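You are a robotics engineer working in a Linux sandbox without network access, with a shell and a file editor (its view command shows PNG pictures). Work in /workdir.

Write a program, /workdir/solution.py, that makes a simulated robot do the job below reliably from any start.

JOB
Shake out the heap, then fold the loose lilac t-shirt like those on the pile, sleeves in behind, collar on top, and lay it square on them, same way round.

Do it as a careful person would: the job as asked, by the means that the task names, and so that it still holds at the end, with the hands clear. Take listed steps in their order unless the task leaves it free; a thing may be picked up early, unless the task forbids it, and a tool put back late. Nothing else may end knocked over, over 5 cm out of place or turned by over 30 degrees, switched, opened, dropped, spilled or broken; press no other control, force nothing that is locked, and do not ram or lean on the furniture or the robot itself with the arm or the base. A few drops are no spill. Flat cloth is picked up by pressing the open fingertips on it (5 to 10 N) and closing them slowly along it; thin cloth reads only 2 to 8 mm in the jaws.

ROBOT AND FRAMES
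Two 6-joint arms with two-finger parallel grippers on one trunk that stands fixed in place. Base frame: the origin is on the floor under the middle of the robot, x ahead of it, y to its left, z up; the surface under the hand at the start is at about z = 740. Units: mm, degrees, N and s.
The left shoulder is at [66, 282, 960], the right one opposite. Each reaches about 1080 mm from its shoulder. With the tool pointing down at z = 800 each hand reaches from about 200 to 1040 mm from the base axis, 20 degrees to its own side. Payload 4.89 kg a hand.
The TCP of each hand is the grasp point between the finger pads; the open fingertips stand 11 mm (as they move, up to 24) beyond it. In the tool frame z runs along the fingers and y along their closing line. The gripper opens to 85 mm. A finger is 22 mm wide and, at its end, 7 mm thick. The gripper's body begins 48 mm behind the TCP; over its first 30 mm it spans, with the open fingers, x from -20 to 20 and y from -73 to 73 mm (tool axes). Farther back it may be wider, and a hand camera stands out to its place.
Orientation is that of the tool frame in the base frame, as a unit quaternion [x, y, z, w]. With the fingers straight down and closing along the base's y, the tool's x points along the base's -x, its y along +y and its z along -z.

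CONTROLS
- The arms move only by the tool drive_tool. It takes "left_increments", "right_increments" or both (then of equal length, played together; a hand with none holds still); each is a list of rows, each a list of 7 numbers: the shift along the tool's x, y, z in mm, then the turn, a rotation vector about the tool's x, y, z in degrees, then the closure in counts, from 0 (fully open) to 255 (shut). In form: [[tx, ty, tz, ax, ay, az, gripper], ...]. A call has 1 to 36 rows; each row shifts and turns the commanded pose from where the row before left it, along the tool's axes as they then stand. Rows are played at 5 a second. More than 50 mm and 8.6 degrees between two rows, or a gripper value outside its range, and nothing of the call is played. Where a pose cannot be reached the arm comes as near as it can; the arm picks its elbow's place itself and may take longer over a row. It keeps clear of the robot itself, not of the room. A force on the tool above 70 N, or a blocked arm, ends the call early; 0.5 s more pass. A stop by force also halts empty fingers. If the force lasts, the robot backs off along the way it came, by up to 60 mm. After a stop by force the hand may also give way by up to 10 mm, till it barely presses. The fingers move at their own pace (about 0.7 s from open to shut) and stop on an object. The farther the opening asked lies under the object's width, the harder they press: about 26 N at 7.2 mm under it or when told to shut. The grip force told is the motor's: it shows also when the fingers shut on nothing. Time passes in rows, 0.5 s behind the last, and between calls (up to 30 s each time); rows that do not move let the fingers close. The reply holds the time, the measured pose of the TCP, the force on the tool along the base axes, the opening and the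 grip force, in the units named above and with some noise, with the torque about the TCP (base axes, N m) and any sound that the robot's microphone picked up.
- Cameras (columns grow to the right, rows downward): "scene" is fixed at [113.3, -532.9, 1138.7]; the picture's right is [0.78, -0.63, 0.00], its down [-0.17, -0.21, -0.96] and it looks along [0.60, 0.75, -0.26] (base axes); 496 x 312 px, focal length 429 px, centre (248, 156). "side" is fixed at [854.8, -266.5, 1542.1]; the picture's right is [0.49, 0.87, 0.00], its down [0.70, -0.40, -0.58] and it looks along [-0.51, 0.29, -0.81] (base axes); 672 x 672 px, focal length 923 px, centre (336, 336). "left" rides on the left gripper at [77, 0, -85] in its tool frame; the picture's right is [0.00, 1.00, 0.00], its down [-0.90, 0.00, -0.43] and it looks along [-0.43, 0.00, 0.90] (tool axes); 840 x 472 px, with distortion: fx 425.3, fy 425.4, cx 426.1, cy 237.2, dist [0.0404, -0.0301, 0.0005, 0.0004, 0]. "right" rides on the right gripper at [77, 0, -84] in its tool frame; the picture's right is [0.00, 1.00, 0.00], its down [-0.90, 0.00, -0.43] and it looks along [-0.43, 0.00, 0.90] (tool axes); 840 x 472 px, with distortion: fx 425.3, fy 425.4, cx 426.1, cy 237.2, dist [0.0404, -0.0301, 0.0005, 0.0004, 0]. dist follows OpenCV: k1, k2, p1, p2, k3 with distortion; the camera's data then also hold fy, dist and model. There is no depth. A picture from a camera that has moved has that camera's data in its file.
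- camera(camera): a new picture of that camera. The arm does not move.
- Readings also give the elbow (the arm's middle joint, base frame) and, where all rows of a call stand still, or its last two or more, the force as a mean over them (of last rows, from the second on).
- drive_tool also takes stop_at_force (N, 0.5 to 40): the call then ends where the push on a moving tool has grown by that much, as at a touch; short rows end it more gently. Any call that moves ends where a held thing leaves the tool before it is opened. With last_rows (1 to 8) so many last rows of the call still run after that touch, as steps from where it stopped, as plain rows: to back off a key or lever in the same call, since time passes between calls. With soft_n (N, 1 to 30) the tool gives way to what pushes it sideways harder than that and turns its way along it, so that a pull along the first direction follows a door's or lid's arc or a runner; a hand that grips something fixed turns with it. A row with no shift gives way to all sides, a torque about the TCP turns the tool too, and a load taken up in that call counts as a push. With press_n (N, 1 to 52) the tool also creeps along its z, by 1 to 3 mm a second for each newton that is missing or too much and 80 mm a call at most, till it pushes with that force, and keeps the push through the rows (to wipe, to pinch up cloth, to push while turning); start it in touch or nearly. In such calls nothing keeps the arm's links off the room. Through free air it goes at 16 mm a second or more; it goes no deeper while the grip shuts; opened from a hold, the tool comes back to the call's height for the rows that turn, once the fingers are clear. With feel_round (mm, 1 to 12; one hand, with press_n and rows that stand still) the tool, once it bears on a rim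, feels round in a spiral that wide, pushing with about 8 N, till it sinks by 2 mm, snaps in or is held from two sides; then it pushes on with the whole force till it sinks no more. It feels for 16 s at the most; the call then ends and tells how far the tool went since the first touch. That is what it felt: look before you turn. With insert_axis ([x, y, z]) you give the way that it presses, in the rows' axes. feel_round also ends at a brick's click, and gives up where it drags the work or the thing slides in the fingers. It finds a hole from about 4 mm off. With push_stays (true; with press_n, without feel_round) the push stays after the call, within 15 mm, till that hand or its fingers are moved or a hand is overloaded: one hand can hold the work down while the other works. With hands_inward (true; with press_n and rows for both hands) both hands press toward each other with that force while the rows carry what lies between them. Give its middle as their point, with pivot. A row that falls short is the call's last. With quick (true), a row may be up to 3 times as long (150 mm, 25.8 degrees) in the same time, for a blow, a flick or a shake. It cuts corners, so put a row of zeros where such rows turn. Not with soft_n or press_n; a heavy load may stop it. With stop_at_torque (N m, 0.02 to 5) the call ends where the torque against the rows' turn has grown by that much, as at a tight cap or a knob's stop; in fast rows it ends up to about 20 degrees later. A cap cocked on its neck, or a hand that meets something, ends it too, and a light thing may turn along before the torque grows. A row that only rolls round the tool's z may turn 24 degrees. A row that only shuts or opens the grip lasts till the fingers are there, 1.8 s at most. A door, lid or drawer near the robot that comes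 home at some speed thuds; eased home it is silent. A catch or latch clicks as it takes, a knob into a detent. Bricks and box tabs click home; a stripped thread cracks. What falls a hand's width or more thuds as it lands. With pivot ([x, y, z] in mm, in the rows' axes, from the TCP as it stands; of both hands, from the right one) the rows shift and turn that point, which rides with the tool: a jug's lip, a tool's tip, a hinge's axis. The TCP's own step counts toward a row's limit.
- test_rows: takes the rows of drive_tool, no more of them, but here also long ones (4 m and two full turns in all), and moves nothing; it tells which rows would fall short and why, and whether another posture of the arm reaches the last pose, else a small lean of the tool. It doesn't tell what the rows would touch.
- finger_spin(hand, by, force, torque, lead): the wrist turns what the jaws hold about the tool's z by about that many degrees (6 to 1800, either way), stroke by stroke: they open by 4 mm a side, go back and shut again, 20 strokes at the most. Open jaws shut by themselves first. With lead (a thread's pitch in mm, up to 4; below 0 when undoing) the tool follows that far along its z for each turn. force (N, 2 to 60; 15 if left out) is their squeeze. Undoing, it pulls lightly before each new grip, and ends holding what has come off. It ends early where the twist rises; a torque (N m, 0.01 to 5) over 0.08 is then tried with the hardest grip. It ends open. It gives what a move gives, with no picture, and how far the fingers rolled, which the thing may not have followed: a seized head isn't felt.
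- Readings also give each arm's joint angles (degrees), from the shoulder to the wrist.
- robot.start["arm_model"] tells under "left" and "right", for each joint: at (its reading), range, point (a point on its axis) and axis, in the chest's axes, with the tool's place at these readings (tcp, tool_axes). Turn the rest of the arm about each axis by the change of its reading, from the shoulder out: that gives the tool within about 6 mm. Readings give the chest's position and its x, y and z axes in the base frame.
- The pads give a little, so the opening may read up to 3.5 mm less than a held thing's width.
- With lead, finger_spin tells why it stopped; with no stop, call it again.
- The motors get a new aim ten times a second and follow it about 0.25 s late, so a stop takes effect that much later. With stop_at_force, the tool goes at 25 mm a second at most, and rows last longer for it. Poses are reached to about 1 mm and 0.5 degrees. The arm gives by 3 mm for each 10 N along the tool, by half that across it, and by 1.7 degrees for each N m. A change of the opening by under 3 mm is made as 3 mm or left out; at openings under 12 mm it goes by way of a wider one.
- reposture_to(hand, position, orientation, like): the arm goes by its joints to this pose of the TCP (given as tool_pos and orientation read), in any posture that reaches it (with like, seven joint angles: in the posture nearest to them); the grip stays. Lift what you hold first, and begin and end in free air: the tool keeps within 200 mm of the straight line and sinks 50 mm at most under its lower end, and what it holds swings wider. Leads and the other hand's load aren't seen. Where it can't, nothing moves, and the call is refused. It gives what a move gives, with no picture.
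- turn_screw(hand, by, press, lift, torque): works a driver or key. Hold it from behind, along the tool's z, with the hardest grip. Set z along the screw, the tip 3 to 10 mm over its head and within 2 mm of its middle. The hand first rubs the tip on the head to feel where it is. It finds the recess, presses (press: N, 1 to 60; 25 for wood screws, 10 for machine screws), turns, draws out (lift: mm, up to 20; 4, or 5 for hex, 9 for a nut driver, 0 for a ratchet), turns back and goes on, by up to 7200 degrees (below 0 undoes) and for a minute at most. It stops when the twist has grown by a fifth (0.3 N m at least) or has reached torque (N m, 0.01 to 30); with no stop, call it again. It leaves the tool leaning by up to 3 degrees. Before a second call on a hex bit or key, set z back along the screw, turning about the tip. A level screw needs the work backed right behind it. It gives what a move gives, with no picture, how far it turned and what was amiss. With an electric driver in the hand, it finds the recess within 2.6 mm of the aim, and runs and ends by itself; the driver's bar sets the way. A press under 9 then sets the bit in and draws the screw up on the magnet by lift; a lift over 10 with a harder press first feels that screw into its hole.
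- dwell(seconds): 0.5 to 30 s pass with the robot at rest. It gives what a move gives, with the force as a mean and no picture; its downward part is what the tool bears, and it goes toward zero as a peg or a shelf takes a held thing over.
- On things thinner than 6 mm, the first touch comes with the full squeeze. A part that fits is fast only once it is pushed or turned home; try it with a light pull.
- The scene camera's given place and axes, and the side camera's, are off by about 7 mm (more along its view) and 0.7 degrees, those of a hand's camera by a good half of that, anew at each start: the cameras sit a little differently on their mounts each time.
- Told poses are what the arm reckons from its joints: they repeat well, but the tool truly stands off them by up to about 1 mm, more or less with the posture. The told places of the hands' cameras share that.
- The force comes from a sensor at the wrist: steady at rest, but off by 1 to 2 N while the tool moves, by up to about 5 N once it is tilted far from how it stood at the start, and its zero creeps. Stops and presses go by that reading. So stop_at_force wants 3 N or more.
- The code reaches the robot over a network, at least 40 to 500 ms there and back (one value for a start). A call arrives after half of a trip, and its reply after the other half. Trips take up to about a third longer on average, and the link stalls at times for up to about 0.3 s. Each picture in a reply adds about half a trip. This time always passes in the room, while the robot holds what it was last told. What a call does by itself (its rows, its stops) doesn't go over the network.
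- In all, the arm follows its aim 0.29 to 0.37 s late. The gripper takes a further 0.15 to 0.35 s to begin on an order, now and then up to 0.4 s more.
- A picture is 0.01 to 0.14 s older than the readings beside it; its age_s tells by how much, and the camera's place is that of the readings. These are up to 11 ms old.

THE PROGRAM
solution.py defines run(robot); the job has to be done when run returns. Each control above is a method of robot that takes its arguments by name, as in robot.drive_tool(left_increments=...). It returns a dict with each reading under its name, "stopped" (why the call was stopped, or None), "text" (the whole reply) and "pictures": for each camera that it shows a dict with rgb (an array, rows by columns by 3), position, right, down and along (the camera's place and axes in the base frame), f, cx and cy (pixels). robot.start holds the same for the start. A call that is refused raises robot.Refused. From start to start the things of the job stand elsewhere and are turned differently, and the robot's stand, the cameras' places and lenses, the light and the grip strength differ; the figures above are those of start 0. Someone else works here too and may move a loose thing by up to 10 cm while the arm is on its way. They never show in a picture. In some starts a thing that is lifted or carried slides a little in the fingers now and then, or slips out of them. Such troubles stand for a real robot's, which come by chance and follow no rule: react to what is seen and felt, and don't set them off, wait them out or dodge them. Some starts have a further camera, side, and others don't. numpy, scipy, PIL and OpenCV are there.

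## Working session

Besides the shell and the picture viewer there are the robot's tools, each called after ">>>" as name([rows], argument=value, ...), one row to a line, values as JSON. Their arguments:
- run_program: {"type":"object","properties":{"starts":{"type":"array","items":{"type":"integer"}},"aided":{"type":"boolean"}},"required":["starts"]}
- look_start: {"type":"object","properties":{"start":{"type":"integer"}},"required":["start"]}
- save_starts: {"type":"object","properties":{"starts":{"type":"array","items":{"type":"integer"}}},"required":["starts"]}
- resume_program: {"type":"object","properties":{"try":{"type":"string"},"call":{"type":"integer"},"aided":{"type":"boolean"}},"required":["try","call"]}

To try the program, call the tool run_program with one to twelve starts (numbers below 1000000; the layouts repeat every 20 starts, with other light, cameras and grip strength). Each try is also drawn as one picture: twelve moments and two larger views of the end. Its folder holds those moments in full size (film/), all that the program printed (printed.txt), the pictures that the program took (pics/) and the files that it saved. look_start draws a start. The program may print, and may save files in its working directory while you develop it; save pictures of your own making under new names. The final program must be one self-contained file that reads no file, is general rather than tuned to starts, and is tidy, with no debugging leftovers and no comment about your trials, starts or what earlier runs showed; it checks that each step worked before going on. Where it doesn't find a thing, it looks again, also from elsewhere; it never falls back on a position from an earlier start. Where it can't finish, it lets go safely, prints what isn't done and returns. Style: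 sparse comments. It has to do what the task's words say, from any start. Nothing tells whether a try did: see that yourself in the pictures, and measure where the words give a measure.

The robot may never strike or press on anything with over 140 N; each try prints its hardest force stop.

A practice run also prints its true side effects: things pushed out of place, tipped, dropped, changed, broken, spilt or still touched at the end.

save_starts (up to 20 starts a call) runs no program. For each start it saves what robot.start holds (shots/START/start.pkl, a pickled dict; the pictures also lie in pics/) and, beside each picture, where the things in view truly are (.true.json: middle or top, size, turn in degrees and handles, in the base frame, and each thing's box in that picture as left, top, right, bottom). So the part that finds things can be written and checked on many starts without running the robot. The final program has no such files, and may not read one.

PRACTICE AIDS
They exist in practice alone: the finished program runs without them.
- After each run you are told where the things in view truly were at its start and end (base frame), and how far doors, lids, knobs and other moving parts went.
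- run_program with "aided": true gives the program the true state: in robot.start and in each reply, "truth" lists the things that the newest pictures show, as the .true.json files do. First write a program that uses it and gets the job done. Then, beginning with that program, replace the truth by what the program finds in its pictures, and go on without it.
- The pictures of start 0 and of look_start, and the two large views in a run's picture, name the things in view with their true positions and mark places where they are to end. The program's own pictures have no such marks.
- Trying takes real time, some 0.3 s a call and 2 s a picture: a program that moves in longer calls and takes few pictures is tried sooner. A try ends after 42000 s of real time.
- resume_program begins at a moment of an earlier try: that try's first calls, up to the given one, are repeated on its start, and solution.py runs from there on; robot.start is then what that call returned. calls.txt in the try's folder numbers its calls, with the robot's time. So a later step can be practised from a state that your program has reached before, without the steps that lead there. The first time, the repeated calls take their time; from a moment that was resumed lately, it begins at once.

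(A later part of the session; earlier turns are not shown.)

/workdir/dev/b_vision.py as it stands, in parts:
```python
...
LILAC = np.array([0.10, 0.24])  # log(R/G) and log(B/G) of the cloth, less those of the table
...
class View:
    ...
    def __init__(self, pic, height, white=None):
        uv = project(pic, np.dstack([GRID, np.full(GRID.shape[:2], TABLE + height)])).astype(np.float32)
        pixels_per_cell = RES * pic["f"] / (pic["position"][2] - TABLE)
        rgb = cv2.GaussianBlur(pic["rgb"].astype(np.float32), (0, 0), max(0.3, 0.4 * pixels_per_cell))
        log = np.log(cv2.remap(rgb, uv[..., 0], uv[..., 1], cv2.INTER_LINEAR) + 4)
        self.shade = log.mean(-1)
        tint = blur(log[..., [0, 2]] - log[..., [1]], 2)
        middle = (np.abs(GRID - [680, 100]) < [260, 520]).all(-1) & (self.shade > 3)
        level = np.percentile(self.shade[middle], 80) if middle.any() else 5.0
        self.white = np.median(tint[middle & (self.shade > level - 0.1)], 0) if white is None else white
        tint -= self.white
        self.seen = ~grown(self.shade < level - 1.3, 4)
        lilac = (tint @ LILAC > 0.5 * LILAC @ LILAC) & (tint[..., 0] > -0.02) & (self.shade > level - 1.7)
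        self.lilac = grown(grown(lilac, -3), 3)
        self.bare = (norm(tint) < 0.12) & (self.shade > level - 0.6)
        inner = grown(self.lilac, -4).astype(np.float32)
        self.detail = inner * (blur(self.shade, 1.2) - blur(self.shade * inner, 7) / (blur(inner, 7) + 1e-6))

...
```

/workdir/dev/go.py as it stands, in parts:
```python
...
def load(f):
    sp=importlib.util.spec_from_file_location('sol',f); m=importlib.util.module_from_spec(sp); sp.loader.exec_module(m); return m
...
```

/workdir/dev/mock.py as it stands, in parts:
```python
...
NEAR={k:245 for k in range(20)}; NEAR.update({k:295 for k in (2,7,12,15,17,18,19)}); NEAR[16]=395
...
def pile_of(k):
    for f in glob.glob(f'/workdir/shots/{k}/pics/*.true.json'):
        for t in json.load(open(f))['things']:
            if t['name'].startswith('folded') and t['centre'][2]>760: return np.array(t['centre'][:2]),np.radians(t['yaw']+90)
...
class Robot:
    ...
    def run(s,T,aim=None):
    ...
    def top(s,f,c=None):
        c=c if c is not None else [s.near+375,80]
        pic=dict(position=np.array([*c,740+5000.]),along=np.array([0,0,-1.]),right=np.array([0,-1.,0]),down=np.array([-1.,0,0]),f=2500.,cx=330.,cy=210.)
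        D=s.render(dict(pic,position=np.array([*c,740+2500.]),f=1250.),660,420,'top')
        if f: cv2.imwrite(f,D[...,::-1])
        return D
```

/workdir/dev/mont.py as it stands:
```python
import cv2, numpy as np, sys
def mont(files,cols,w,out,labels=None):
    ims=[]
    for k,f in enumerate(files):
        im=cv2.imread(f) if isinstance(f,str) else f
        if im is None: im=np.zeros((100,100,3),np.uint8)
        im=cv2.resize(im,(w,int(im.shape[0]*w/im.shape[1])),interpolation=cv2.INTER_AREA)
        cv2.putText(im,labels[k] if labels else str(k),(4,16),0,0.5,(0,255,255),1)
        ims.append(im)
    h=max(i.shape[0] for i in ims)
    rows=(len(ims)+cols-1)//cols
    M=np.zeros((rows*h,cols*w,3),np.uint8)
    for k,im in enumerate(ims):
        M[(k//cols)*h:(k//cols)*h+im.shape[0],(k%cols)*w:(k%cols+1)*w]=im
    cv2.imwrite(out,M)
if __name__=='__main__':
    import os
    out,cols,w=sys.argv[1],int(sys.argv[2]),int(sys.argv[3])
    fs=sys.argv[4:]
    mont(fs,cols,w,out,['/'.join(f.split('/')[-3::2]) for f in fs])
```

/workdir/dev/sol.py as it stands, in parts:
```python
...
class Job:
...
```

```bash
cd /workdir/dev; cat d_debug.py; cat mk.sh; cat go.py; cat mock.py
```

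```text
import time as _time
_t0 = _time.time()
_run = run


class Quit(Exception):
    pass


def _fmt(x):
    if isinstance(x, Corner):
        return '(%s %s %d %.1f)' % (x.kind, x.tip.round(), x.angle, x.score)
    if isinstance(x, dict):
        return '{' + ' '.join(k[0] + ':' + _fmt(v) for k, v in x.items()) + '}'
    if isinstance(x, (list, tuple)):
        return '[' + ' '.join(map(_fmt, x)) + ']'
    if isinstance(x, np.ndarray):
        return ' '.join(str(x.round(1)).split())
    return '%.3g' % x if isinstance(x, (float, np.floating)) else str(x)


class Spy:
    def __init__(self, robot):
        self.r, self.start, self.Refused, self.n, self.truth = robot, robot.start, robot.Refused, 0, robot.start.get('truth', [])

    def __getattr__(self, name):
        def call(**kw):
            self.n += 1
            try:
                got = getattr(self.r, name)(**kw)
            except self.Refused as e:
                print('   REFUSED', self.n, e, flush=True)
                raise
            if name == 'camera':
                self.truth = got.get('truth', [])
            if got.get('stopped'):
                print('   STOP', self.n, got['stopped'], flush=True)
            for line in got.get('text', '').split('\n'):
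                if 'sound' in line or 'heard' in line:
                    print('   SOUND', self.n, line)
            return got
        return call


def _note(self, *words):
    a = self.arms
    s = '%d t%.0f r%.0f ' % (self.robot.n, a.now['clock'], _time.time() - _t0) + ' '.join(map(_fmt, words))
    if words[0] in ('pressed', 'pinched', 'hanging', 'setback', 'across'):
        s += ' | ' + ' '.join('%s %s gap %.1f F %s' % (h[0], _fmt(a.pos(h).round()), a.now[h + '_finger_gap'], _fmt(a.force(h))) for h in HANDS)
    if words[0] in ('survey', 'trail', 'face', 'inspect'):
        for t in self.robot.truth:
            if t['name'].startswith('lilac'):
                s += ' | truth %s neck %s open %s top %s' % (np.array(t['own_corners']).astype(int).tolist(), t['neck'], t['lies_open'], t.get('top_z'))
    print(s, flush=True)
    if words[0] == 'hanging' and SCENE:
        self.robot.camera(camera='scene')
    if words[0] in ('survey', 'setback') and (a.now['clock'] > CAP or _time.time() - _t0 > REAL_CAP):
        raise Quit()


Job.note = _note
CAP, REAL_CAP, SCENE = 420, 6600, True


def run(robot):
    spy = Spy(robot)
    key = int(abs(robot.start['left_tool_pos'][0]) * 10 + abs(robot.start['right_tool_pos'][1]) * 10)
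    for k, v in VARIANTS.get(key, {}).items():
        setattr(Job, k, v)
    print('key', key, VARIANTS.get(key))
    try:
        _run(spy)
    except Quit:
        print('QUIT')


VARIANTS = {}
#!/bin/sh
cd /workdir/dev; cat a_motion.py b_vision.py c_job.py d_debug.py > sol.py; [ -f e_var.py ] && cat e_var.py >> sol.py; true
import sys, importlib.util, time, os
sys.path.insert(0,'/workdir/dev')
import mock, numpy as np
def load(f):
    sp=importlib.util.spec_from_file_location('sol',f); m=importlib.util.module_from_spec(sp); sp.loader.exec_module(m); return m
if __name__=='__main__':
    f=os.path.abspath(sys.argv[1])
    for seed in map(int,sys.argv[2:]):
        out=f'/tmp/mock/{seed}'; t=time.time(); r=mock.Robot(seed,out); os.chdir(out)
        load(f).run(r); r.top('end.png'); print('END',seed,'sim',round(r.t),'awake',round(r.awake),'real',round(time.time()-t),'warnings',len(r.warn))
"""Local stand-in for the robot (development only)."""
import numpy as np, cv2, pickle, json, glob, os, time, copy
from scipy.spatial.transform import Rotation as Rot
from cloth import Cloth, raster, POLY
from lib import project, rays
HANDS=('left','right'); SIDE={'left':1,'right':-1}
NEAR={k:245 for k in range(20)}; NEAR.update({k:295 for k in (2,7,12,15,17,18,19)}); NEAR[16]=395
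EDGE={k:(-420 if k in (2,7,12,15,16,18,19) else -470) for k in range(20)}
def ext(gap): return np.interp(gap,[0,25,39,52,64,85],[24.5,24.5,23,21,18.4,11.5])
def arm(h,p,R):
    """joint points and what is wrong"""
    b=np.array([60,420*SIDE[h],960.]); z=R[:,2]; w=p-242*z; d=w-b; r=np.hypot(*d[:2])
    if r<140: return None,'too near'
    a=np.arctan2(d[1],d[0])+SIDE[h]*np.arcsin(127/r); u=np.array([np.cos(a),np.sin(a),0]); n=np.array([-u[1],u[0],0])
    e=np.cross(z,n); s=np.linalg.norm(e)
    if s<0.2: return None,'wrist singular'
    e/=s; w2=w-100*e; w1=w2+SIDE[h]*127*n; x,y=(w1-b)@u,w1[2]-960; D=np.hypot(x,y)
    if D>816: return None,'joint 3 at its end by %.0f'%(D-816)
    if D<120: return None,'joint 3 folded'
    t=np.arctan2(y,x)+np.arccos((425**2+D*D-392**2)/(2*425*D)); el=b+425*(np.cos(t)*u+[0,0,np.sin(t)])
    q6=np.degrees(np.arctan2(np.cross(-e,R[:,0])@z,-e@R[:,0]))
    P=dict(b=b,el=el,w1=w1,w2=w2,w=w,p=p,cam=p+R@[77,0,-85],n=n,R=R,q=np.array([np.degrees(a),90-np.degrees(t),np.degrees(np.arccos((D*D-425**2-392**2)/(2*425*392))),q6]))
    if abs(q6)>171: return P,'joint 6 at its end'
    if np.hypot(*d[:2])<268 and w[2]<1150: return P,"the arm would meet the robot's body"
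    return P,None
def balls(h,P):
    out=[]; off=-SIDE[h]*137*P['n']
    for a,b,r in ((P['b']+off,P['el']+off,55),(P['el'],P['w1'],45),(P['w1'],P['w2'],45),(P['w2'],P['w'],45),(P['w'],P['p']-P['R'][:,2]*85,41),(P['p']-P['R'][:,2]*60+P['R'][:,1]*42,P['p']-P['R'][:,2]*60-P['R'][:,1]*42,21),(P['p']-P['R'][:,2]*30,P['p'],14),(P['cam'],P['cam'],27)):
        for t in np.linspace(0,1,1+int(np.linalg.norm(b-a)/25)): out.append([*(a+(b-a)*t),r])
    return np.array(out)
def pile_of(k):
    for f in glob.glob(f'/workdir/shots/{k}/pics/*.true.json'):
        for t in json.load(open(f))['things']:
            if t['name'].startswith('folded') and t['centre'][2]>760: return np.array(t['centre'][:2]),np.radians(t['yaw']+90)
def heap(c,seed,W):
    f=f'/workdir/dev/heaps/{seed}.npy'
    if os.path.exists(f): return np.load(f)
    os.makedirs('/workdir/dev/heaps',exist_ok=True)
    r=np.random.RandomState(seed); W=np.array([-900,2000,-2000,5000,5000,1,0.]); c.x=np.ascontiguousarray(c.uv-[0,340,0]+[1000,0,742])
    for k in range(2):
        pins=np.array([r.randint(c.n)]); p=c.x[pins].copy(); top=np.array([[1000,0,1560.]])
        for i in range(300): c.advance(W,pins,p+(top-p)*min(1,i/220))
        ph=r.rand()*6
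        for i in range(420): c.advance(W,pins,top+[40*np.sin(i/30+ph)*min(1,i/50),40*np.cos(i/41+ph)*min(1,i/50),-i*1.75])
        for i in range(150): c.advance(W,np.zeros(0,int),np.zeros((0,3)))
    x=c.x-[*c.x[:,:2].mean(0),0]; np.save(f,x); return x
class Refused(Exception): pass
class Robot:
    Refused=Refused
    def __init__(s,seed,out=None,flat=None,slip=0.0,**kw):
        k=seed%20; s.k=k; s.out=out; s.rng=np.random.RandomState(seed); s.slip=slip
        if out: os.makedirs(out,exist_ok=True); [os.remove(f) for f in glob.glob(out+'/*.jpg')]
        st=pickle.load(open(f'/workdir/shots/{k}/start.pkl','rb')); s.st=st
        s.pc,s.pa=pile_of(k); s.near,s.edge=NEAR[k],EDGE[k]
        s.W=np.array([s.near,s.near+748,s.edge,*s.pc,np.cos(s.pa),np.sin(s.pa)],float)
        s.c=c=Cloth(**kw)
        if flat is None:
            x=heap(c,seed%200,s.W); c.x=np.ascontiguousarray(x+[s.near+270,-20,0])
        else:
            hem,ang,up=flat; a=np.radians(ang); u=np.array([np.cos(a),np.sin(a),0]); v=np.array([u[1],-u[0],0])*(1 if up else -1)
            c.x=np.ascontiguousarray(np.r_[hem,742]+c.uv[:,1:2]*u+c.uv[:,:1]*v); c.x[c.x[:,1]<s.edge+8,2]=763
        c.v[:]=0
        T=c.T.reshape(-1,3)//3; e1,e2=c.uv[T[:,1]]-c.uv[T[:,0]],c.uv[T[:,2]]-c.uv[T[:,0]]; assert (np.cross(e1,e2)[:,2]>0).all()
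        s.cmd={h:(np.array(st[h+'_tool_pos'],float),Rot.from_quat(st[h+'_orientation'])) for h in HANDS}
        s.f1={h:np.r_[s.cmd[h][0],s.cmd[h][1].as_matrix().ravel()] for h in HANDS}; s.f2=copy.deepcopy(s.f1); s.f3=copy.deepcopy(s.f1)
        s.gap={h:85. for h in HANDS}; s.want=dict(s.gap); s.pin={h:None for h in HANDS}; s.F={h:np.zeros(3) for h in HANDS}
        s.t=0; s.awake=0; s.calm=0; s.n=0; s.warn=[]; s.said=set()
        s.err={h:(s.rng.randn(3)*2.2,Rot.from_rotvec(s.rng.randn(3)*np.radians(0.22))) for h in HANDS}
        s.cast={h:np.exp(s.rng.randn(3)*0.03) for h in HANDS}; s.ray={}
        s.tex=cv2.imread('/workdir/dev/piletex.png')[...,::-1].astype(np.float32)
        s.run(1.0); s.t=0
        s.start=s.reply(None); s.start['arm_model']=st['arm_model']; s.start['pictures']={}
    def pose(s,h):
        f=s.f3[h]; U,_,V=np.linalg.svd(f[3:].reshape(3,3)); return f[:3],U@V
    def ground(s,p):
        d=p[:2]-s.pc; a,b=d@[np.cos(s.pa),np.sin(s.pa)],d@[-np.sin(s.pa),np.cos(s.pa)]
        if abs(a)<183 and abs(b)<143: return 779
        if p[0]<160: return 800
        return 0 if p[0]<s.near else 760 if p[1]<s.edge else 740
    def note(s,m):
        key=(s.n,m[:18])
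        if key not in s.said: s.said.add(key); s.warn.append(m); print('   !! call',s.n,m)
    def run(s,T,aim=None):
        dt=0.005; c=s.c
        for i in range(int(round(T/dt))):
            pins=[];goal=[];cnt={}
            for h in HANDS:
                a=aim[h][0]+(aim[h][1]-aim[h][0])*(i+1)*dt/T if aim and h in aim else np.r_[s.cmd[h][0],s.cmd[h][1].as_matrix().ravel()] if i==0 or aim is None and 0 else s.hold[h]
                if i==0:
                    s.hold=getattr(s,'hold',{}); s.hold[h]=a
                k=dt/0.06; s.f1[h]+=(a-s.f1[h])*k; s.f2[h]+=(s.f1[h]-s.f2[h])*k; s.f3[h]+=(s.f2[h]-s.f3[h])*k
                g0=s.gap[h]; s.gap[h]=g=g0+np.clip(s.want[h]-g0,-120*dt,120*dt)
                p=s.f3[h][:3]; R=s.f3[h][3:].reshape(3,3)
                if g<g0 and s.pin[h] is None and g0>12 and p[2]<930 and not getattr(s,'tried'+h,0):
                    setattr(s,'tried'+h,1)
                    tip=p+R[:,2]*ext(g0); L=(c.x-tip)@R; ax=R[:,1]; side=np.cross(ax,[0,0,1]); side/=np.linalg.norm(side); L[:,0]=(c.x-tip)@side
                    m=(np.abs(L[:,0])<13)&(np.abs(L[:,1])<g0/2+6)&(c.x[:,2]-tip[2]>-14)&(c.x[:,2]-tip[2]<35)
                    if m.any():
                        L=(c.x[m]-p)@R; L2=L.copy(); L2[:,1]*=3/(g0/2+6); L2[:,2]-=np.maximum(0,min(g0/2,np.abs(L[:,1]).max())-np.abs(L[:,1]))*0.8
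                        L2[:,2]+=24.5-ext(g0); s.pin[h]=[np.nonzero(m)[0],L,L2,g0]
                if g>=g0: setattr(s,'tried'+h,0)
                if s.pin[h] is not None:
                    if g>g0 and g>10: s.pin[h]=None
                    elif s.slip and p[2]>900 and s.rng.rand()<s.slip*dt: s.pin[h]=None; print('   (slip)',h); s.slipped=h
                    else:
                        idx,L,L2,gs=s.pin[h]; t=1-g/gs; pins.append(idx); goal.append(p+(L+(L2-L)*t)@R.T); cnt[h]=len(idx)
            s.t+=dt
            if pins: s.calm=0
            if s.calm<60:
                s.awake+=dt
                f=c.advance(s.W,np.concatenate(pins) if pins else np.zeros(0,int),np.concatenate(goal) if pins else np.zeros((0,3))); o=0
                for h in cnt: s.F[h]+=(f[o:o+cnt[h]].sum(0)-s.F[h])*0.05; o+=cnt[h]
                if not pins: s.calm+=1 if np.percentile(np.abs(c.v),99.5)<25 else 0.1
            for h in HANDS:
                if h not in cnt: s.F[h]*=0.9
    def truth(s):
        x=s.c.x[s.c.key].round()
        return [dict(name='lilac t-shirt',own_corners=x[:4].tolist(),neck=x[4].tolist(),lies_open=0,top_z=s.c.x[:,2].max()),dict(name='folded lilac t-shirt',centre=[*s.pc,769],yaw=np.degrees(s.pa)-90)]
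    def reply(s,stop,press=None):
        r=dict(stopped=stop,text=stop or '',clock=round(s.t,1),pictures={},truth=s.truth()); r['chest position']=[0,0,960.]
        for h in HANDS:
            p,R=s.pose(h); r[h+'_tool_pos']=p.round(1).tolist(); r[h+'_orientation']=Rot.from_matrix(R).as_quat().round(3).tolist()
            r[h+'_finger_gap']=round(max(s.gap[h],3.2 if s.pin[h] is not None else 0),1)
            r[h+'_contact_force']=(s.F[h]+s.rng.randn(3)*0.35+R[:,2]*[3,0,0]*1+[0,5*SIDE[h]*-1*(1+R[2,2]),0]-(R[:,2]*press if press and p[2]<900 else 0)).round(1).tolist()
        return r
    def drive_tool(s,left_increments=None,right_increments=None,quick=False,press_n=None,**kw):
        s.n+=1; inc={h:np.array(v,float) for h,v in zip(HANDS,(left_increments,right_increments)) if v is not None}
        n={len(v) for v in inc.values()}; assert len(n)==1; n=n.pop(); k=3 if quick else 1
        for v in inc.values():
            if not 1<=n<=36 or np.linalg.norm(v[:,:3],axis=1).max()>50*k or np.linalg.norm(v[:,3:6],axis=1).max()>8.6*k or v[:,6].min()<0 or v[:,6].max()>255: s.note('REFUSED rows'); raise Refused('rows too long')
        s.run(0.15); stop=None
        if press_n:
            for h in inc:
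                p,r=s.cmd[h]; z=r.as_matrix()[:,2]; tip=p+z*ext(s.gap[h]); g=s.ground(tip)
                nearby=s.c.x[np.linalg.norm(s.c.x[:,:2]-tip[:2],axis=1)<25,2]; nearby=nearby[nearby<tip[2]+40]
                g+=2+(0.3*(nearby.max()-g) if len(nearby) else 0)+11*np.sqrt(max(0,1-z[2]**2))*0.5
                d=min(80,(g-tip[2])/z[2])
                if d>25: s.note('press travels %.0f'%d)
                s.cmd[h]=(p+z*d,r)
            s.run(0.3)
        for i in range(n):
            aim={};T=0.2;P={}
            for h in HANDS:
                p,r=s.cmd[h]
                if h in inc:
                    row=inc[h][i].copy(); row[2]+=(ext(s.want[h])-ext(85*(1-row[6]/255))) if press_n else 0; q,t=p+r.apply(row[:3]),r*Rot.from_rotvec(row[3:6],degrees=True); P[h],bad=arm(h,q,t.as_matrix())
                    if bad: s.note(f'{h} row {i+1} {bad} at {q.round()}'); stop=f'{h} hand out of reach, approached as far as the arm can: row {i+1} ({bad})'; q,t=p,r; P[h]=None
                    else:
                        P0=arm(h,p,r.as_matrix())[0]
                        if P0: T=max(T,np.abs(P[h]['q']-P0['q']).max()/150)
                    aim[h]=(np.r_[p,r.as_matrix().ravel()],np.r_[q,t.as_matrix().ravel()]); s.cmd[h]=(q,t); s.want[h]=85*(1-row[6]/255)
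                if P.get(h) is None: P[h]=arm(h,s.cmd[h][0],s.cmd[h][1].as_matrix())[0]
            if all(np.abs(v[i,:6]).max()<1e-6 for v in inc.values()): T=max(T,*[abs(s.want[h]-s.gap[h])/120+0.3*(s.want[h]!=s.gap[h]) for h in inc])
            if all(P.values()):
                A,B=balls('left',P['left']),balls('right',P['right'])
                d=(np.linalg.norm(A[:,None,:3]-B[None,:,:3],axis=2)-A[:,3:]-B[:,3]).min()
                if d<15: s.note('arms near each other %.0f'%d)
                for h,b in (('left',A),('right',B)):
                    low=min(q[2]-q[3]-s.ground(q) for q in b[b[:,2]<900]) if (b[:,2]<900).any() else 99
                    if low<3: s.note(f'{h} body hits the table {low:.0f}')
                    if (b[:,0]+b[:,3]).max()>s.near+745: s.note(f'{h} hits the wall')
                    p,r=s.cmd[h]; tip=p+r.apply([0,0,ext(s.want[h])])
                    if tip[2]<s.ground(tip)-4: s.note(f'{h} fingertip under the table {tip.round()}')
            s.slipped=None; s.run(round(T/0.005)*0.005,aim)
            if s.slipped: stop=f'stopped in row {i+1} ({s.slipped} hand): the held thing left the tool'
            if stop: break
        s.run(0.6); s.snap()
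        return s.reply(stop,press_n)
    def dwell(s,seconds): s.n+=1; s.run(seconds); return s.reply(None)
    def snap(s):
        if s.out and s.calm<60:
            pic=dict(position=np.array([-350,-350,2200.]),along=np.array([.6,0,-.8]),right=np.array([0,-1.,0]),down=np.array([-.8,0,-.6]),f=430.,cx=290.,cy=215.)
            im=s.render(pic,420,330,'film')
            for h in HANDS:
                p,R=s.pose(h); uv=project(pic,np.array([p+R[:,2]*20,p-R[:,2]*120])).astype(int); cv2.line(im,tuple(uv[0]),tuple(uv[1]),(0,0,0),3)
            cv2.putText(im,'%d t%.0f'%(s.n,s.t),(3,14),0,0.5,(255,255,0)); cv2.imwrite(f'{s.out}/{s.n:03d}.jpg',im[...,::-1])
    def render(s,pic,w,h,key):
        if key not in s.ray:
            u,v=np.meshgrid(np.arange(w),np.arange(h)); q=dict(pic,right=np.array([1.,0,0]),down=np.array([0,1.,0]),along=np.array([0,0,1.]))
            s.ray[key]=rays(q,np.stack([u,v],-1).reshape(-1,2)).reshape(h,w,3).astype(np.float32)
        D=s.ray[key]@np.array([pic['right'],pic['down'],pic['along']],np.float32); o=pic['position']
        im=np.zeros((h,w,3),np.float32)+[25,35,38]; Z=np.full((h,w),1e5)
        def plane(ax,val,test,col):
            t=(val-o[ax])/(D[...,ax]+1e-7)
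            P=o+D*t[...,None]; m=(t>0)&(t<Z); m&=test(P); Z[m]=t[m]; im[m]=col(P[m]) if callable(col) else col
        plane(2,740,lambda P:(P[...,0]>s.near)&(P[...,1]>s.edge),[172,184,174])
        plane(2,760,lambda P:(P[...,0]>s.near-50)&(P[...,1]<s.edge),[100,150,105])
        plane(0,s.near+750,lambda P:P[...,2]>0,[62,82,72]); plane(1,915,lambda P:P[...,2]>0,[62,82,72])
        u=np.array([np.cos(s.pa),np.sin(s.pa)]); v=np.array([-u[1],u[0]])
        def tex(P,sh):
            d=P[...,:2]-s.pc-sh; i=np.clip(220-d@u,0,439).astype(int); j=np.clip(180-d@v,0,359).astype(int); return s.tex[i,j]
        for z,sh,k in ((746,[5,0],.5),(756,[5,0],.8),(768,[0,0],.6),(774,[0,0],1)): plane(2,z,lambda P:tex(np.nan_to_num(P),sh)[...,0]>0,lambda P:tex(P,sh)*k)
        c=s.c; T=c.T.reshape(-1,3)//3; N=np.zeros_like(c.x); fn=np.cross(c.x[T[:,1]]-c.x[T[:,0]],c.x[T[:,2]]-c.x[T[:,0]])
        for k in range(3): np.add.at(N,T[:,k],fn)
        N/=np.linalg.norm(N,axis=1,keepdims=True)+1e-9
        P=np.ascontiguousarray(np.c_[project(pic,c.x),(c.x-o)@pic['along']]); A=np.ascontiguousarray(np.c_[c.uv[:,:2],0.68+0.32*np.abs(N[:,2])]); O=np.zeros((h,w,4)); Z0=Z.copy()
        raster(P,A,c.T,len(T),Z,O,w,h); m=Z<Z0; U,V,sh,q=O[m].T; front=q<0
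        dep=np.where(front,100,42); e=np.hypot(U/88,(V-695)/dep); band=(e<1)&(np.hypot(U/66,(V-695)/(dep-24))>1)|(front&(e<1)&(V>660))
        sh=sh*np.where(band,0.92,1+0.03*np.sin(U/12.9*2*np.pi))*np.where(np.abs(e-1)<0.025,0.9,1)*np.where((np.abs(V-20)<1.5)|((V>380)&(np.abs(((np.abs(U)-268)*118-(V-392)*84)/145+15)<1.5))|((V>425)&(np.abs(np.abs(U)-228+(V-430)*0.11)<2)),0.88,1)
        im[m]=sh[:,None]*[160,152,192]
        Zc=np.minimum(Z,3000).astype(np.float32); ao=np.clip(Zc-cv2.GaussianBlur(Zc,(0,0),3),0,14)/14; im*=(1-0.45*ao)[...,None]
        return np.clip(cv2.GaussianBlur(im,(0,0),0.6),0,255).astype(np.uint8)
    def camera(s,camera):
        h=camera; s.n+=1; s.run(0.25)
        if h not in HANDS: return dict(pictures={h:None},truth=s.truth(),stopped=None)
        p,R=s.pose(h); pic={k:v for k,v in s.st['pictures'][h].items() if k!='rgb'}
        pic.update(position=p+R@[77,0,-85],right=R@[0,1,0],down=R@[-.902,0,-.431],along=R@[-.431,0,.902])
        dp,dr=s.err[h]; E=R@dr.as_matrix()@R.T; true=dict(pic,position=pic['position']+R@dp,**{k:E@pic[k] for k in ('right','down','along')})
        im=s.render(true,840,472,h).astype(np.float32); g=s.gap[h]/2; e=ext(s.gap[h])
        def box(pts):
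            pts=pts[(pts-true['position'])@true['along']>15]; uv=project(true,pts); uv=uv[(np.abs(uv)<3000).all(1)]
            if len(uv)>2: cv2.fillConvexPoly(im,cv2.convexHull(uv.astype(np.int32)),(18,20,19))
        for k in (-1,1):
            box(np.array([p+R@[x,k*y,z] for x in(-11,11) for y in(g,g+7) for z in(e,e-40)])); box(np.array([p+R@[x,k*y,z] for x in(-12,12) for y,z in((g+2,e-38),(g+20,e-38),(40,-70),(60,-70))]))
        o='left' if h=='right' else 'right'; P=arm(o,*s.pose(o))[0]
        for b in (balls(o,P) if P else []):
            d=(b[:3]-true['position'])@true['along']
            if d>b[3] and np.linalg.norm(b[:3]-true['position'])<1.7*d: cv2.circle(im,tuple(project(true,b[None,:3])[0].astype(int)),int(425*b[3]/d),(70,75,75),-1)
        pic['rgb']=np.clip(im*s.cast[h]+s.rng.randn(472,840,1)*2,0,255).astype(np.uint8)
        if s.out: cv2.imwrite(f'{s.out}/c{s.n:03d}_{h}.jpg',pic['rgb'][...,::-1])
        return dict(pictures={h:pic},truth=s.truth(),stopped=None,text='')
    def top(s,f,c=None):
        c=c if c is not None else [s.near+375,80]
        pic=dict(position=np.array([*c,740+5000.]),along=np.array([0,0,-1.]),right=np.array([0,-1.,0]),down=np.array([-1.,0,0]),f=2500.,cx=330.,cy=210.)
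        D=s.render(dict(pic,position=np.array([*c,740+2500.]),f=1250.),660,420,'top')
        if f: cv2.imwrite(f,D[...,::-1])
        return D
```

```bash
cd /workdir/dev; cat > g1.py <<'EOF'
import sys, os, time
sys.path.insert(0,'/workdir/dev')
import mock, numpy as np
from go import load
seed=int(sys.argv[1]); up=int(sys.argv[2])
out=f'/tmp/mock/{seed}_{up}'; t=time.time()
near=mock.NEAR[seed%20]
r=mock.Robot(seed,out,flat=((near+70,-90),0,up)); os.chdir(out)
m=load('/workdir/dev/sol.py')
init=m.Job.__init__
def ini(self,robot):
    init(self,robot); self.let_go_at=[np.array([0,0.])]
m.Job.__init__=ini
for a in sys.argv[3:]:
    k,v=a.split('='); setattr(m.Job,k,eval(v))
m.run(r); r.top('end.png'); print('END',seed,'sim',round(r.t),'awake',round(r.awake),'real',round(time.time()-t),'warnings',len(r.warn))
EOF
./mk.sh; (timeout 550 python3 g1.py 4 1 > /tmp/o1.txt 2>&1 &  timeout 550 python3 g1.py 16 0 > /tmp/o2.txt 2>&1; wait); cut -c1-330 /tmp/o1.txt; echo; cut -c1-330 /tmp/o2.txt
```

```text
key 10153 None
Not done: the pile or the table was not found.
END 4 sim 6 awake 0 real 2 warnings 0

key 9270 None
Not done: the pile or the table was not found.
END 16 sim 6 awake 1 real 2 warnings 0
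```

```bash
cd /workdir/dev; python3 - <<'EOF'
import re
s=open('g1.py').read()
s=s.replace("r=mock.Robot(seed,out,flat=((near+70,-90),0,up))","pc,pa=mock.pile_of(seed%20); y=min(-60,pc[1]-200-352); print('pile',pc,np.degrees(pa),y)\nr=mock.Robot(seed,out,flat=((near+50,y),0,up))")
open('g1.py','w').write(s)
EOF
(timeout 550 python3 g1.py 4 1 > /tmp/o1.txt 2>&1 &  timeout 550 python3 g1.py 16 0 > /tmp/o2.txt 2>&1; wait); cut -c1-330 /tmp/o1.txt; echo; cut -c1-330 /tmp/o2.txt
```

```text
pile [520. 510.] 0.0 -60
key 10153 None
Not done: the pile or the table was not found.
END 4 sim 6 awake 0 real 2 warnings 0

pile [711. 471.] 8.0 -81.0
key 9270 None
Not done: the pile or the table was not found.
END 16 sim 6 awake 1 real 2 warnings 0
```

```bash
cd /workdir/dev; ls /tmp/mock/4_1; python3 mont.py m.png 2 600 /tmp/mock/4_1/c*.jpg
```

```text
c002_left.jpg
c003_right.jpg
c005_left.jpg
c007_left.jpg
end.png
```

View /workdir/dev/m.png

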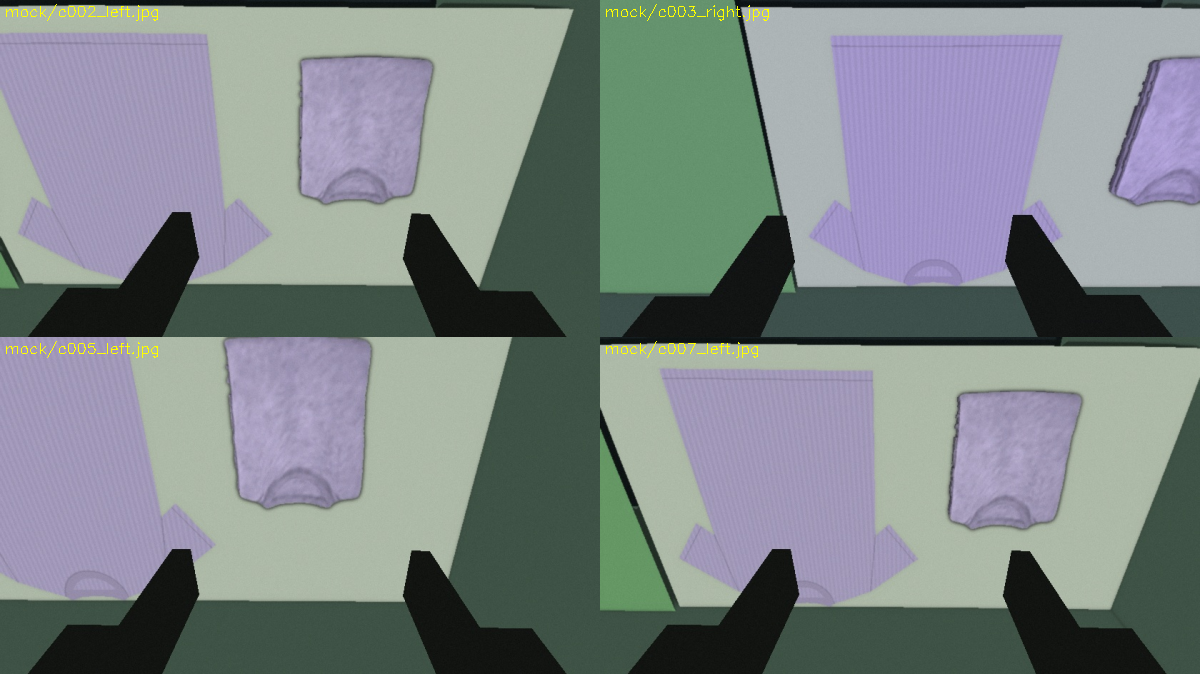

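```bash
cd /workdir/dev; python3 - <<'EOF'
s=open('b_vision.py').read()
old="""        self.white = np.median(tint[middle & (self.shade > level - 0.1)], 0) if white is None else white
        tint -= self.white
"""
new="""        if white is None:
            bright = tint[middle & (self.shade > level - 0.15)]
            white = np.median(bright[bright @ LILAC < np.percentile(bright @ LILAC, 10) + 0.4 * LILAC @ LILAC], 0)
        self.white = white
        tint -= white
"""
assert old in s
open('b_vision.py','w').write(s.replace(old,new))
EOF
./mk.sh; (timeout 550 python3 g1.py 4 1 > /tmp/o1.txt 2>&1 &  timeout 550 python3 g1.py 16 0 > /tmp/o2.txt 2>&1; wait); cut -c1-330 /tmp/o1.txt; echo; cut -c1-330 /tmp/o2.txt
```

```text
pile [520. 510.] 0.0 -60
key 10153 None
6 t4 r1 survey | truth [[295, 178, 742], [295, -298, 742], [805, 292, 742], [805, -412, 742]] neck [976.0, -60.0, 742.0] open 0 top 742.0
6 t4 r1 corners [(hem [ 298. -300.] 92 1.4) (sleeve [ 692. -332.] 90 0.4) (None [ 816. -398.] 132 -0.4) (None [869. 209.] 132 0.0) (None [708. 218.] 91 0.0) (hem [299. 171.] 95 1.4)]
8 t6 r2 shift left [-2. 4.]
9 t6 r2 shift right [0. 2.]
11 t10 r2 pressed | l [311. 160. 740.] gap 46.0 F [ 0.1 -0.3 5.1] r [ 311. -283. 741.] gap 46.0 F [0.4 0.1 6.4]
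12 t12 r3 pinched | l [311. 160. 740.] gap 3.2 F [ 0. -0.7 1. ] r [ 311. -283. 741.] gap 3.2 F [0.5 0.6 1.3]
14 t16 r8 taut 432 -0.05
15 t18 r9 taut 464 1.5
16 t19 r11 taut 496 3.95
21 t27 r21 face [0.0347 0.0317] | truth [[580, 214, 1110], [592, -298, 1112], [418, 185, 746], [376, -270, 746]] neck [283.0, -37.0, 742.0] open 0 top 1125.8535620061102
   !! call 22 left hits the wall
   !! call 22 right hits the wall
   !! call 23 left hits the wall
   !! call 23 right hits the wall
   !! call 24 left hits the wall
   !! call 24 right hits the wall
26 t34 r24 survey | truth [[931, 181, 753], [938, -244, 747], [454, 184, 775], [422, -285, 746]] neck [313.0, -41.0, 742.0] open 0 top 783.9608313618139
26 t34 r24 lying [302.7 -54.9] 1.15 691 466 {l:[243. 269.1] r:[144. 291.2]}
28 t37 r24 shift left [0. 4.]
29 t37 r25 shift right [0. 4.]
31 t40 r25 pressed | l [540. 208. 742.] gap 46.0 F [ 0.5 -0.2 5.5] r [ 452. -324. 744.] gap 46.0 F [-0.1 0.1 6. ]
32 t42 r26 pinched | l [540. 208. 742.] gap 3.2 F [ 0.4 -0.8 0.5] r [ 452. -324. 744.] gap 3.2 F [0.2 1.2 0.5]
34 t45 r28 taut 607 2.45
39 t50 r31 survey | truth [[849, 231, 753], [921, -198, 748], [482, 247, 744], [525, -326, 768]] neck [335.0, -79.0, 742.0] open 0 top 783.6212728884415
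39 t50 r31 flat [322. -70.] 7.63 622 {l:[200.3 289.3] r:[158.3 305.1]} [ 1.1 -4.7] 0.00157
41 t53 r31 shift left [-4. 4.]
42 t53 r31 shift right [-2. 6.]
44 t56 r31 pressed | l [480. 230. 750.] gap 46.0 F [ 0.3 -0.3 5.9] r [ 515. -329. 750.] gap 46.0 F [-0.2 -0.1 5.4]
45 t58 r32 pinched | l [480. 230. 750.] gap 3.2 F [-0.1 0.2 -0.1] r [ 515. -329. 750.] gap 3.2 F [ 0.3 -0.2 0.3]
52 t70 r41 survey | truth [[845, 228, 754], [902, -187, 748], [535, -14, 761], [489, -54, 779]] neck [345.0, -76.0, 742.0] open 0 top 781.2843080514365
52 t70 r41 strip {l:[526.1 235.5] r:[559.1 218.4]} [ 66. 114. 118. 130. 155. 180. 207. 233. 226.] [ 46. -133. -133. -144. -160. -171. -189. -209. -198.]
54 t72 r41 shift left [-2. 4.]
55 t72 r41 shift right [-6. 8.]
57 t76 r41 pressed | l [812. 220. 744.] gap 46.0 F [-0.3 0.4 6.2] r [ 897. -187. 746.] gap 46.0 F [-0.2 -0.3 5.9]
58 t78 r43 pinched | l [812. 220. 744.] gap 3.2 F [ 0.5 -0.9 0.6] r [ 897. -187. 746.] gap 3.2 F [-0.2 0.3 0.5]
63 t84 r46 survey | truth [[818, 69, 756], [899, -102, 756], [544, -6, 757], [525, -66, 783]] neck [359.0, -79.0, 742.0] open 0 top 783.5657109053252
63 t84 r46 strip {l:[280.4 124.5] r:[502.4 169.4]} [ 61. 108. 118. 123. 124. 118. 107. 90. 94.] [ 43. -134. -132. -141. -155. -165. -168. -164. -104.]
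65 t86 r47 shift right [-4. 8.]
67 t90 r47 pressed | l [ 346. 507. 1320.] gap 85.0 F [-0.2 0.1 -0.7] r [ 836. -146. 746.] gap 46.0 F [0.3 0.4 5.9]
68 t92 r48 pinched | l [ 346. 507. 1320.] gap 85.0 F [-0.7 0.1 -0.3] r [ 836. -146. 746.] gap 3.2 F [0. 0.6 0.4]
73 t97 r52 survey | truth [[817, 75, 755], [887, -125, 748], [534, 0, 756], [541, -73, 768]] neck [368.0, -86.0, 742.0] open 0 top 784.5422813052477
73 t97 r52 strip {l:[270.1 135. ] r:[496.3 164.9]} [ 53. 106. 116. 129. 130. 123. 108. 94. 95.] [ 35. -135. -134. -140. -147. -153. -162. -149. -111.]
75 t100 r53 shift left [0. 4.]
76 t100 r53 shift right [2. 6.]
78 t103 r53 pressed | l [361. 23. 745.] gap 50.0 F [0.4 0.5 6.1] r [ 392. -160. 741.] gap 50.0 F [-0.2 -1.1 6. ]
79 t105 r55 pinched | l [361. 23. 745.] gap 3.2 F [ 0.1 -0.7 0.4] r [ 392. -160. 741.] gap 3.2 F [-0.1 0.7 0.9]
81 t108 r58 across 415 503 316 185 | l [ 420. 28. 1106.] gap 3.2 F [-0.2 -0.2 0.1] r [ 434. -157. 1106.] gap 3.2 F [ 0.2 -0.5 -0.7]
86 t115 r64 survey | truth [[717, 50, 753], [762, -157, 748], [710, 15, 773], [734, -88, 755]] neck [882.0, -42.0, 746.0] open 0 top 794.6516080517374
86 t115 r64 packet 355 [113. 148. 158. 149. 141. 131. 124. 126.] [ -17. -142. -154. -153. -143. -132. -124. -116.] 0.0668
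88 t118 r64 shift left [-4. 6.]
89 t118 r64 shift right [10. 6.]
91 t122 r64 pressed | l [858. 57. 749.] gap 56.0 F [-0.3 0.4 5.7] r [ 890. -142. 745.] gap 56.0 F [-0.6 0.6 6. ]
92 t124 r66 pinched | l [858. 57. 749.] gap 3.2 F [ 0.1 -0.7 0.1] r [ 890. -142. 745.] gap 3.2 F [0.3 1.3 0.6]
93 t130 r74 hanging 331 200 0 | l [ 314. 609. 1151.] gap 3.2 F [-0.3 -0.5 -0.6] r [ 316. 409. 1152.] gap 3.2 F [ 0.4 0.7 -0.4]
98 t137 r80 inspect | truth [[485, 465, 792], [361, 243, 742], [516, 576, 803], [524, 476, 789]] neck [653.0, 521.0, 785.0] open 0 top 821.3087862185262
END 4 sim 137 awake 68 real 80 warnings 6

pile [711. 471.] 8.0 -81.0
key 9270 None
6 t4 r1 survey | truth [[445, -319, 742], [445, 157, 742], [954, -422, 762], [955, 270, 742]] neck [1126.0, -82.0, 742.0] open 0 top 762.0
6 t4 r2 corners [(hem [ 444. -316.] 92 1.4) (sleeve [ 834. -347.] 90 0.5) (None [ 986. -381.] 133 0.0) (None [834. 186.] 86 0.0) (hem [444. 152.] 95 1.4)]
8 t6 r2 shift left [4. 6.]
9 t6 r2 shift right [ 2. -4.]
11 t10 r2 pressed | l [462. 144. 740.] gap 46.0 F [ 0. -0. 6.3] r [ 460. -305. 740.] gap 46.0 F [-0.2 0.5 5.8]
12 t12 r3 pinched | l [462. 144. 740.] gap 3.2 F [ 0.6 -0.4 0.1] r [ 460. -305. 740.] gap 3.2 F [-0.3 1.4 0.8]
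14 t16 r8 taut 432 -0.3
15 t18 r9 taut 464 2.2
20 t25 r19 face [0.0938 0.0945] | truth [[732, -299, 1110], [733, 181, 1117], [540, -278, 746], [536, 155, 746]] neck [436.0, -58.0, 742.0] open 0 top 1124.337957391158
26 t36 r27 survey | truth [[472, 2, 742], [886, 20, 745], [403, -214, 742], [887, -84, 743]] neck [684.0, -154.0, 742.0] open 0 top 801.4134654790804
26 t36 r27 corners [(None [ 429. -263.] 121 0.2) (None [ 895. -253.] 97 0.2) (None [947. -98.] 98 0.0) (None [901.  20.] 76 -0.5) (None [476.  12.] 59 0.0)]
28 t39 r27 shift left [2. 0.]
29 t39 r27 shift right [ 2. -2.]
31 t42 r27 pressed | l [497. 5. 750.] gap 46.0 F [-0.5 0.1 6.2] r [890. 3. 750.] gap 46.0 F [-0.3 -0.4 6.2]
32 t44 r29 pinched | l [497. 5. 750.] gap 3.2 F [-0.1 -0.1 0. ] r [890. 3. 750.] gap 3.2 F [0.7 0.1 0.1]
34 t50 r35 taut 432 2.6
39 t58 r45 face [0.00255 0.00301] | truth [[719, 150, 1112], [726, -263, 1106], [642, 153, 742], [635, -313, 742]] neck [455.0, -8.0, 742.0] open 0 top 1148.6080223025645
44 t65 r48 survey | truth [[1076, 137, 763], [1088, -256, 755], [684, 156, 744], [661, -360, 742]] neck [506.0, -22.0, 742.0] open 0 top 788.6727530863399
44 t65 r48 lying [490.4 -14.5] -4.53 615 460 {l:[168.5 239.7] r:[192.5 342.1]}
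44 t65 r48 setback the shirt does not lie flat | l [ 492. 471. 1320.] gap 85.0 F [ 0.4 -0.2 -0.3] r [ 492. -61. 1320.] gap 85.0 F [ 0.2 -0.1 0.2]
48 t68 r49 survey | truth [[1076, 137, 763], [1088, -256, 755], [684, 156, 744], [661, -360, 742]] neck [506.0, -22.0, 742.0] open 0 top 788.6727530863399
48 t68 r49 corners [(None [ 659. -369.] 116 0.1) (hem [1108. -267.] 83 1.0) (hem [1109.  150.] 113 0.4) (None [562. 159.] 133 0.0) (None [491.  51.] 133 0.0) (None [482. -94.] 133 0.0)]
50 t70 r49 shift right [ 0. -2.]
52 t74 r49 pressed | l [ 492. 470. 1320.] gap 85.0 F [ 0.2 -0.4 -0.5] r [ 651. -341. 739.] gap 64.0 F [-0.1 -0.4 6.1]
53 t76 r51 pinched | l [ 492. 470. 1320.] gap 85.0 F [-0.1 0.1 -0.4] r [ 651. -341. 739.] gap 3.2 F [-0.2 0.4 0.7]
57 t86 r66 trail [ 630.6 -192.1] 644 | truth [[689, -268, 742], [579, -352, 760], [653, -210, 742], [643, -532, 1061]] neck [646.0, -443.0, 789.0] open 0 top 1072.5115588747972
63 t96 r70 pressed | l [ 522. 420. 1190.] gap 85.0 F [-1. -0.3 -0.6] r [ 633. -212. 747.] gap 46.0 F [-0.5 0. 6.1]
64 t98 r72 pinched | l [ 522. 420. 1190.] gap 85.0 F [ 0.1 -0.3 0.4] r [ 633. -212. 747.] gap 3.2 F [ 0.6 -0.6 0.3]
68 t108 r87 trail [ 689.9 -226. ] 608 | truth [[591, -411, 788], [636, -273, 747], [672, -543, 1043], [759, -298, 746]] neck [650.0, -468.0, 766.0] open 0 top 1071.2474540444273
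74 t118 r91 pressed | l [ 522. 420. 1190.] gap 85.0 F [-0.1 -0.8 -0.2] r [ 690. -246. 749.] gap 46.0 F [-0.2 -0.4 6.1]
75 t120 r93 pinched | l [ 522. 420. 1190.] gap 85.0 F [-0.1 0.1 0.3] r [ 690. -246. 749.] gap 3.2 F [ 0.1 -0.3 0.1]
79 t130 r107 trail [ 745.8 -281.3] 563 | truth [[651, -415, 781], [651, -521, 1033], [588, -374, 742], [584, -389, 742]] neck [711.0, -329.0, 775.0] open 0 top 1081.4192502923365
82 t136 r113 pressed | l [ 738. -299. 753.] gap 46.0 F [-0.6 1.5 5.5] r [ 672. -539. 1050.] gap 3.2 F [ 0.7 -0. -0.1]
83 t137 r116 pinched | l [ 738. -299. 753.] gap 3.2 F [ 1. -0.6 -0.1] r [ 672. -539. 1050.] gap 3.2 F [-0.6 -0.2 -0.5]
85 t142 r121 taut 485 0.75
86 t144 r122 taut 517 2.55
93 t156 r133 survey | truth [[770, -138, 742], [456, -290, 742], [543, 150, 742], [511, 39, 742]] neck [463.0, 188.0, 765.0] open 0 top 792.1917037754072
93 t156 r133 corners [(None [ 463. -319.] 121 -0.5) (None [ 800. -128.] 122 0.0) (None [607. 165.] 88 -0.5) (sleeve [462. 230.] 111 1.1)]
95 t158 r133 shift right [0. 0.]
97 t161 r133 pressed | l [ 492. 471. 1320.] gap 85.0 F [ 0.5 -0.6 -0.2] r [ 477. -296. 744.] gap 64.0 F [0.4 0.2 6.1]
98 t163 r135 pinched | l [ 492. 471. 1320.] gap 85.0 F [ 1.1 -0.4 -0.3] r [ 477. -296. 744.] gap 3.2 F [-0.1 -0.1 0.9]
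102 t174 r151 trail [ 702.4 -232. ] 603 | truth [[696, -571, 762], [666, -541, 1051], [689, -229, 748], [651, -431, 773]] neck [638.0, -332.0, 745.0] open 0 top 1086.1872972958877
108 t184 r156 pressed | l [ 522. 420. 1190.] gap 85.0 F [ 0.3 0.2 -0.4] r [ 701. -252. 752.] gap 46.0 F [ 0.1 -0.3 6.3]
109 t185 r159 pinched | l [ 522. 420. 1190.] gap 85.0 F [-0.1 -0.5 -0.3] r [ 701. -252. 752.] gap 3.2 F [ 0.5 -0.1 -0.1]
113 t196 r176 trail [ 588. -307.7] 541 | truth [[670, -414, 763], [687, -357, 762], [692, -539, 1053], [599, -311, 742]] neck [662.0, -459.0, 827.0] open 0 top 1084.359051219225
119 t206 r181 pressed | l [ 522. 420. 1190.] gap 85.0 F [ 0. -0.6 -0.2] r [ 593. -327. 747.] gap 46.0 F [ 0.4 -0.4 5.6]
120 t208 r183 pinched | l [ 522. 420. 1190.] gap 85.0 F [-0. 0.3 0.5] r [ 593. -327. 747.] gap 3.2 F [ 0.1 -0.6 0.6]
124 t219 r203 trail [ 640.6 -208.1] 627 | truth [[679, -270, 742], [707, -458, 779], [658, -339, 748], [651, -547, 1042]] neck [681.0, -497.0, 787.0] open 0 top 1074.5675118527722
127 t224 r211 pressed | l [ 647. -227. 747.] gap 46.0 F [-0. 0.1 6.2] r [ 672. -540. 1050.] gap 3.2 F [ 0.4 -0.7 -0.6]
128 t225 r214 pinched | l [ 647. -227. 747.] gap 3.2 F [-0.5 -0. 0.5] r [ 672. -540. 1050.] gap 3.2 F [ 0.7 -0.3 -0.6]
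130 t230 r222 taut 549 -0.15
131 t232 r224 taut 581 0.8
132 t233 r225 taut 613 1.25
133 t234 r227 taut 645 2.2
140 t247 r239 survey | truth [[442, 173, 768], [566, -61, 760], [678, 37, 742], [412, -377, 756]] neck [663.0, -237.0, 745.0] open 0 top 790.351266520969
140 t247 r239 corners [(None [ 405. -376.] 48 0.0) (None [698.  35.] 110 0.0) (None [434. 217.] 69 0.0)]
142 t249 r240 shift right [2. 0.]
144 t252 r240 pressed | l [ 492. 471. 1320.] gap 85.0 F [ 0.1 0.4 -0.4] r [ 442. -351. 744.] gap 64.0 F [-0.1 -0.2 6.1]
145 t254 r242 pinched | l [ 492. 471. 1320.] gap 85.0 F [ 0.2 -0.4 0.1] r [ 442. -351. 744.] gap 3.2 F [ 0.1 -0.1 -0.4]
149 t265 r261 trail [ 580. -315.7] 536 | truth [[635, -328, 753], [689, -438, 790], [664, -317, 763], [676, -569, 1056]] neck [671.0, -542.0, 813.0] open 0 top 1081.498630813624
155 t275 r266 pressed | l [ 522. 420. 1190.] gap 85.0 F [ 0.2 -0.1 -0.1] r [ 591. -332. 755.] gap 46.0 F [0.1 0.4 6.4]
156 t276 r269 pinched | l [ 522. 420. 1190.] gap 85.0 F [ 0. 0.3 -0.3] r [ 591. -332. 755.] gap 3.2 F [-0.1 -0.5 -0.6]
160 t287 r294 trail [ 708.5 -403.8] 438 | truth [[680, -526, 1049], [700, -534, 970], [681, -475, 930], [604, -423, 792]] neck [669.0, -447.0, 806.0] open 0 top 1098.5500788550087
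166 t296 r310 pressed | l [ 522. 420. 1190.] gap 85.0 F [-0.4 -0. 0.2] r [ 703. -423. 768.] gap 46.0 F [-0. 0.7 6.4]
167 t298 r317 pinched | l [ 522. 420. 1190.] gap 85.0 F [-0.2 -0.3 -0.1] r [ 703. -423. 768.] gap 3.2 F [-0.2 -0.7 0.7]
171 t309 r381 trail [ 674.3 -464. ] 370 | truth [[666, -470, 767], [664, -458, 783], [666, -469, 800], [650, -528, 1003]] neck [677.0, -569.0, 932.0] open 0 top 1081.703274863395
173 t313 r401 setback the shirt stays tangled | l [ 522. 420. 1190.] gap 85.0 F [ 0.4 0.6 -0.4] r [ 673. -700. 870.] gap 46.0 F [ 0.1 -0.5 0.5]
177 t317 r412 survey | truth [[660, -478, 768], [651, -489, 797], [617, -455, 780], [647, -716, 790]] neck [673.0, -696.0, 767.0] open 0 top 807.8154272662945
177 t317 r412 corners [(None [ 718. -821.] 86 0.7) (None [ 732. -758.] 119 0.0) (None [ 628. -470.] 74 0.0)]
179 t320 r412 shift right [-8. 28.]
179 t320 r412 moved
182 t322 r413 survey | truth [[660, -478, 768], [651, -489, 797], [617, -455, 780], [647, -716, 790]] neck [673.0, -696.0, 767.0] open 0 top 807.8154272662945
182 t322 r413 corners [(None [ 718. -821.] 86 0.7) (None [ 733. -761.] 116 0.0) (None [ 628. -469.] 74 0.0)]
184 t325 r413 shift right [-8. 28.]
184 t325 r413 moved
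187 t328 r414 survey | truth [[660, -478, 768], [651, -489, 797], [617, -455, 780], [647, -716, 790]] neck [673.0, -696.0, 767.0] open 0 top 807.8154272662945
187 t328 r414 corners [(None [ 718. -821.] 86 0.7) (None [ 732. -759.] 119 0.0) (None [ 627. -470.] 74 0.0)]
189 t331 r414 shift right [-8. 28.]
189 t331 r414 moved
Not done
END 16 sim 331 awake 231 real 414 warnings 0
```

```bash
cd /workdir/dev; ls /tmp/mock/4_1 | tr '\n' ' '; python3 mont.py m.png 4 400 /tmp/mock/4_1/0{12,13,16,17,18,19,22,23,24,25,34,35,37,38,46,47}.jpg 2>&1 | tail -1
```

```text
012.jpg 013.jpg 014.jpg 015.jpg 016.jpg 017.jpg 018.jpg 019.jpg 022.jpg 032.jpg 033.jpg 034.jpg 035.jpg 045.jpg 046.jpg 047.jpg 048.jpg 058.jpg 059.jpg 068.jpg 069.jpg 079.jpg 080.jpg 082.jpg 092.jpg 093.jpg 095.jpg c002_left.jpg c003_right.jpg c005_left.jpg c006_right.jpg c008_left.jpg c009_right.jpg c020_left.jpg c021_right.jpg c025_left.jpg c026_right.jpg c028_left.jpg c029_right.jpg c038_left.jpg c039_right.jpg c041_left.jpg c042_right.jpg c051_left.jpg c052_right.jpg c054_left.jpg c055_right.jpg c062_left.jpg c063_right.jpg c065_right.jpg c072_left.jpg c073_right.jpg c075_left.jpg c076_right.jpg c081_left.jpg c085_left.jpg c086_right.jpg c088_left.jpg c089_right.jpg c098_left.jpg end.png [ WARN:0@0.022] global loadsave.cpp:275 findDecoder imread_('/tmp/mock/4_1/038.jpg'): can't open/read file: check file path/integrity
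```

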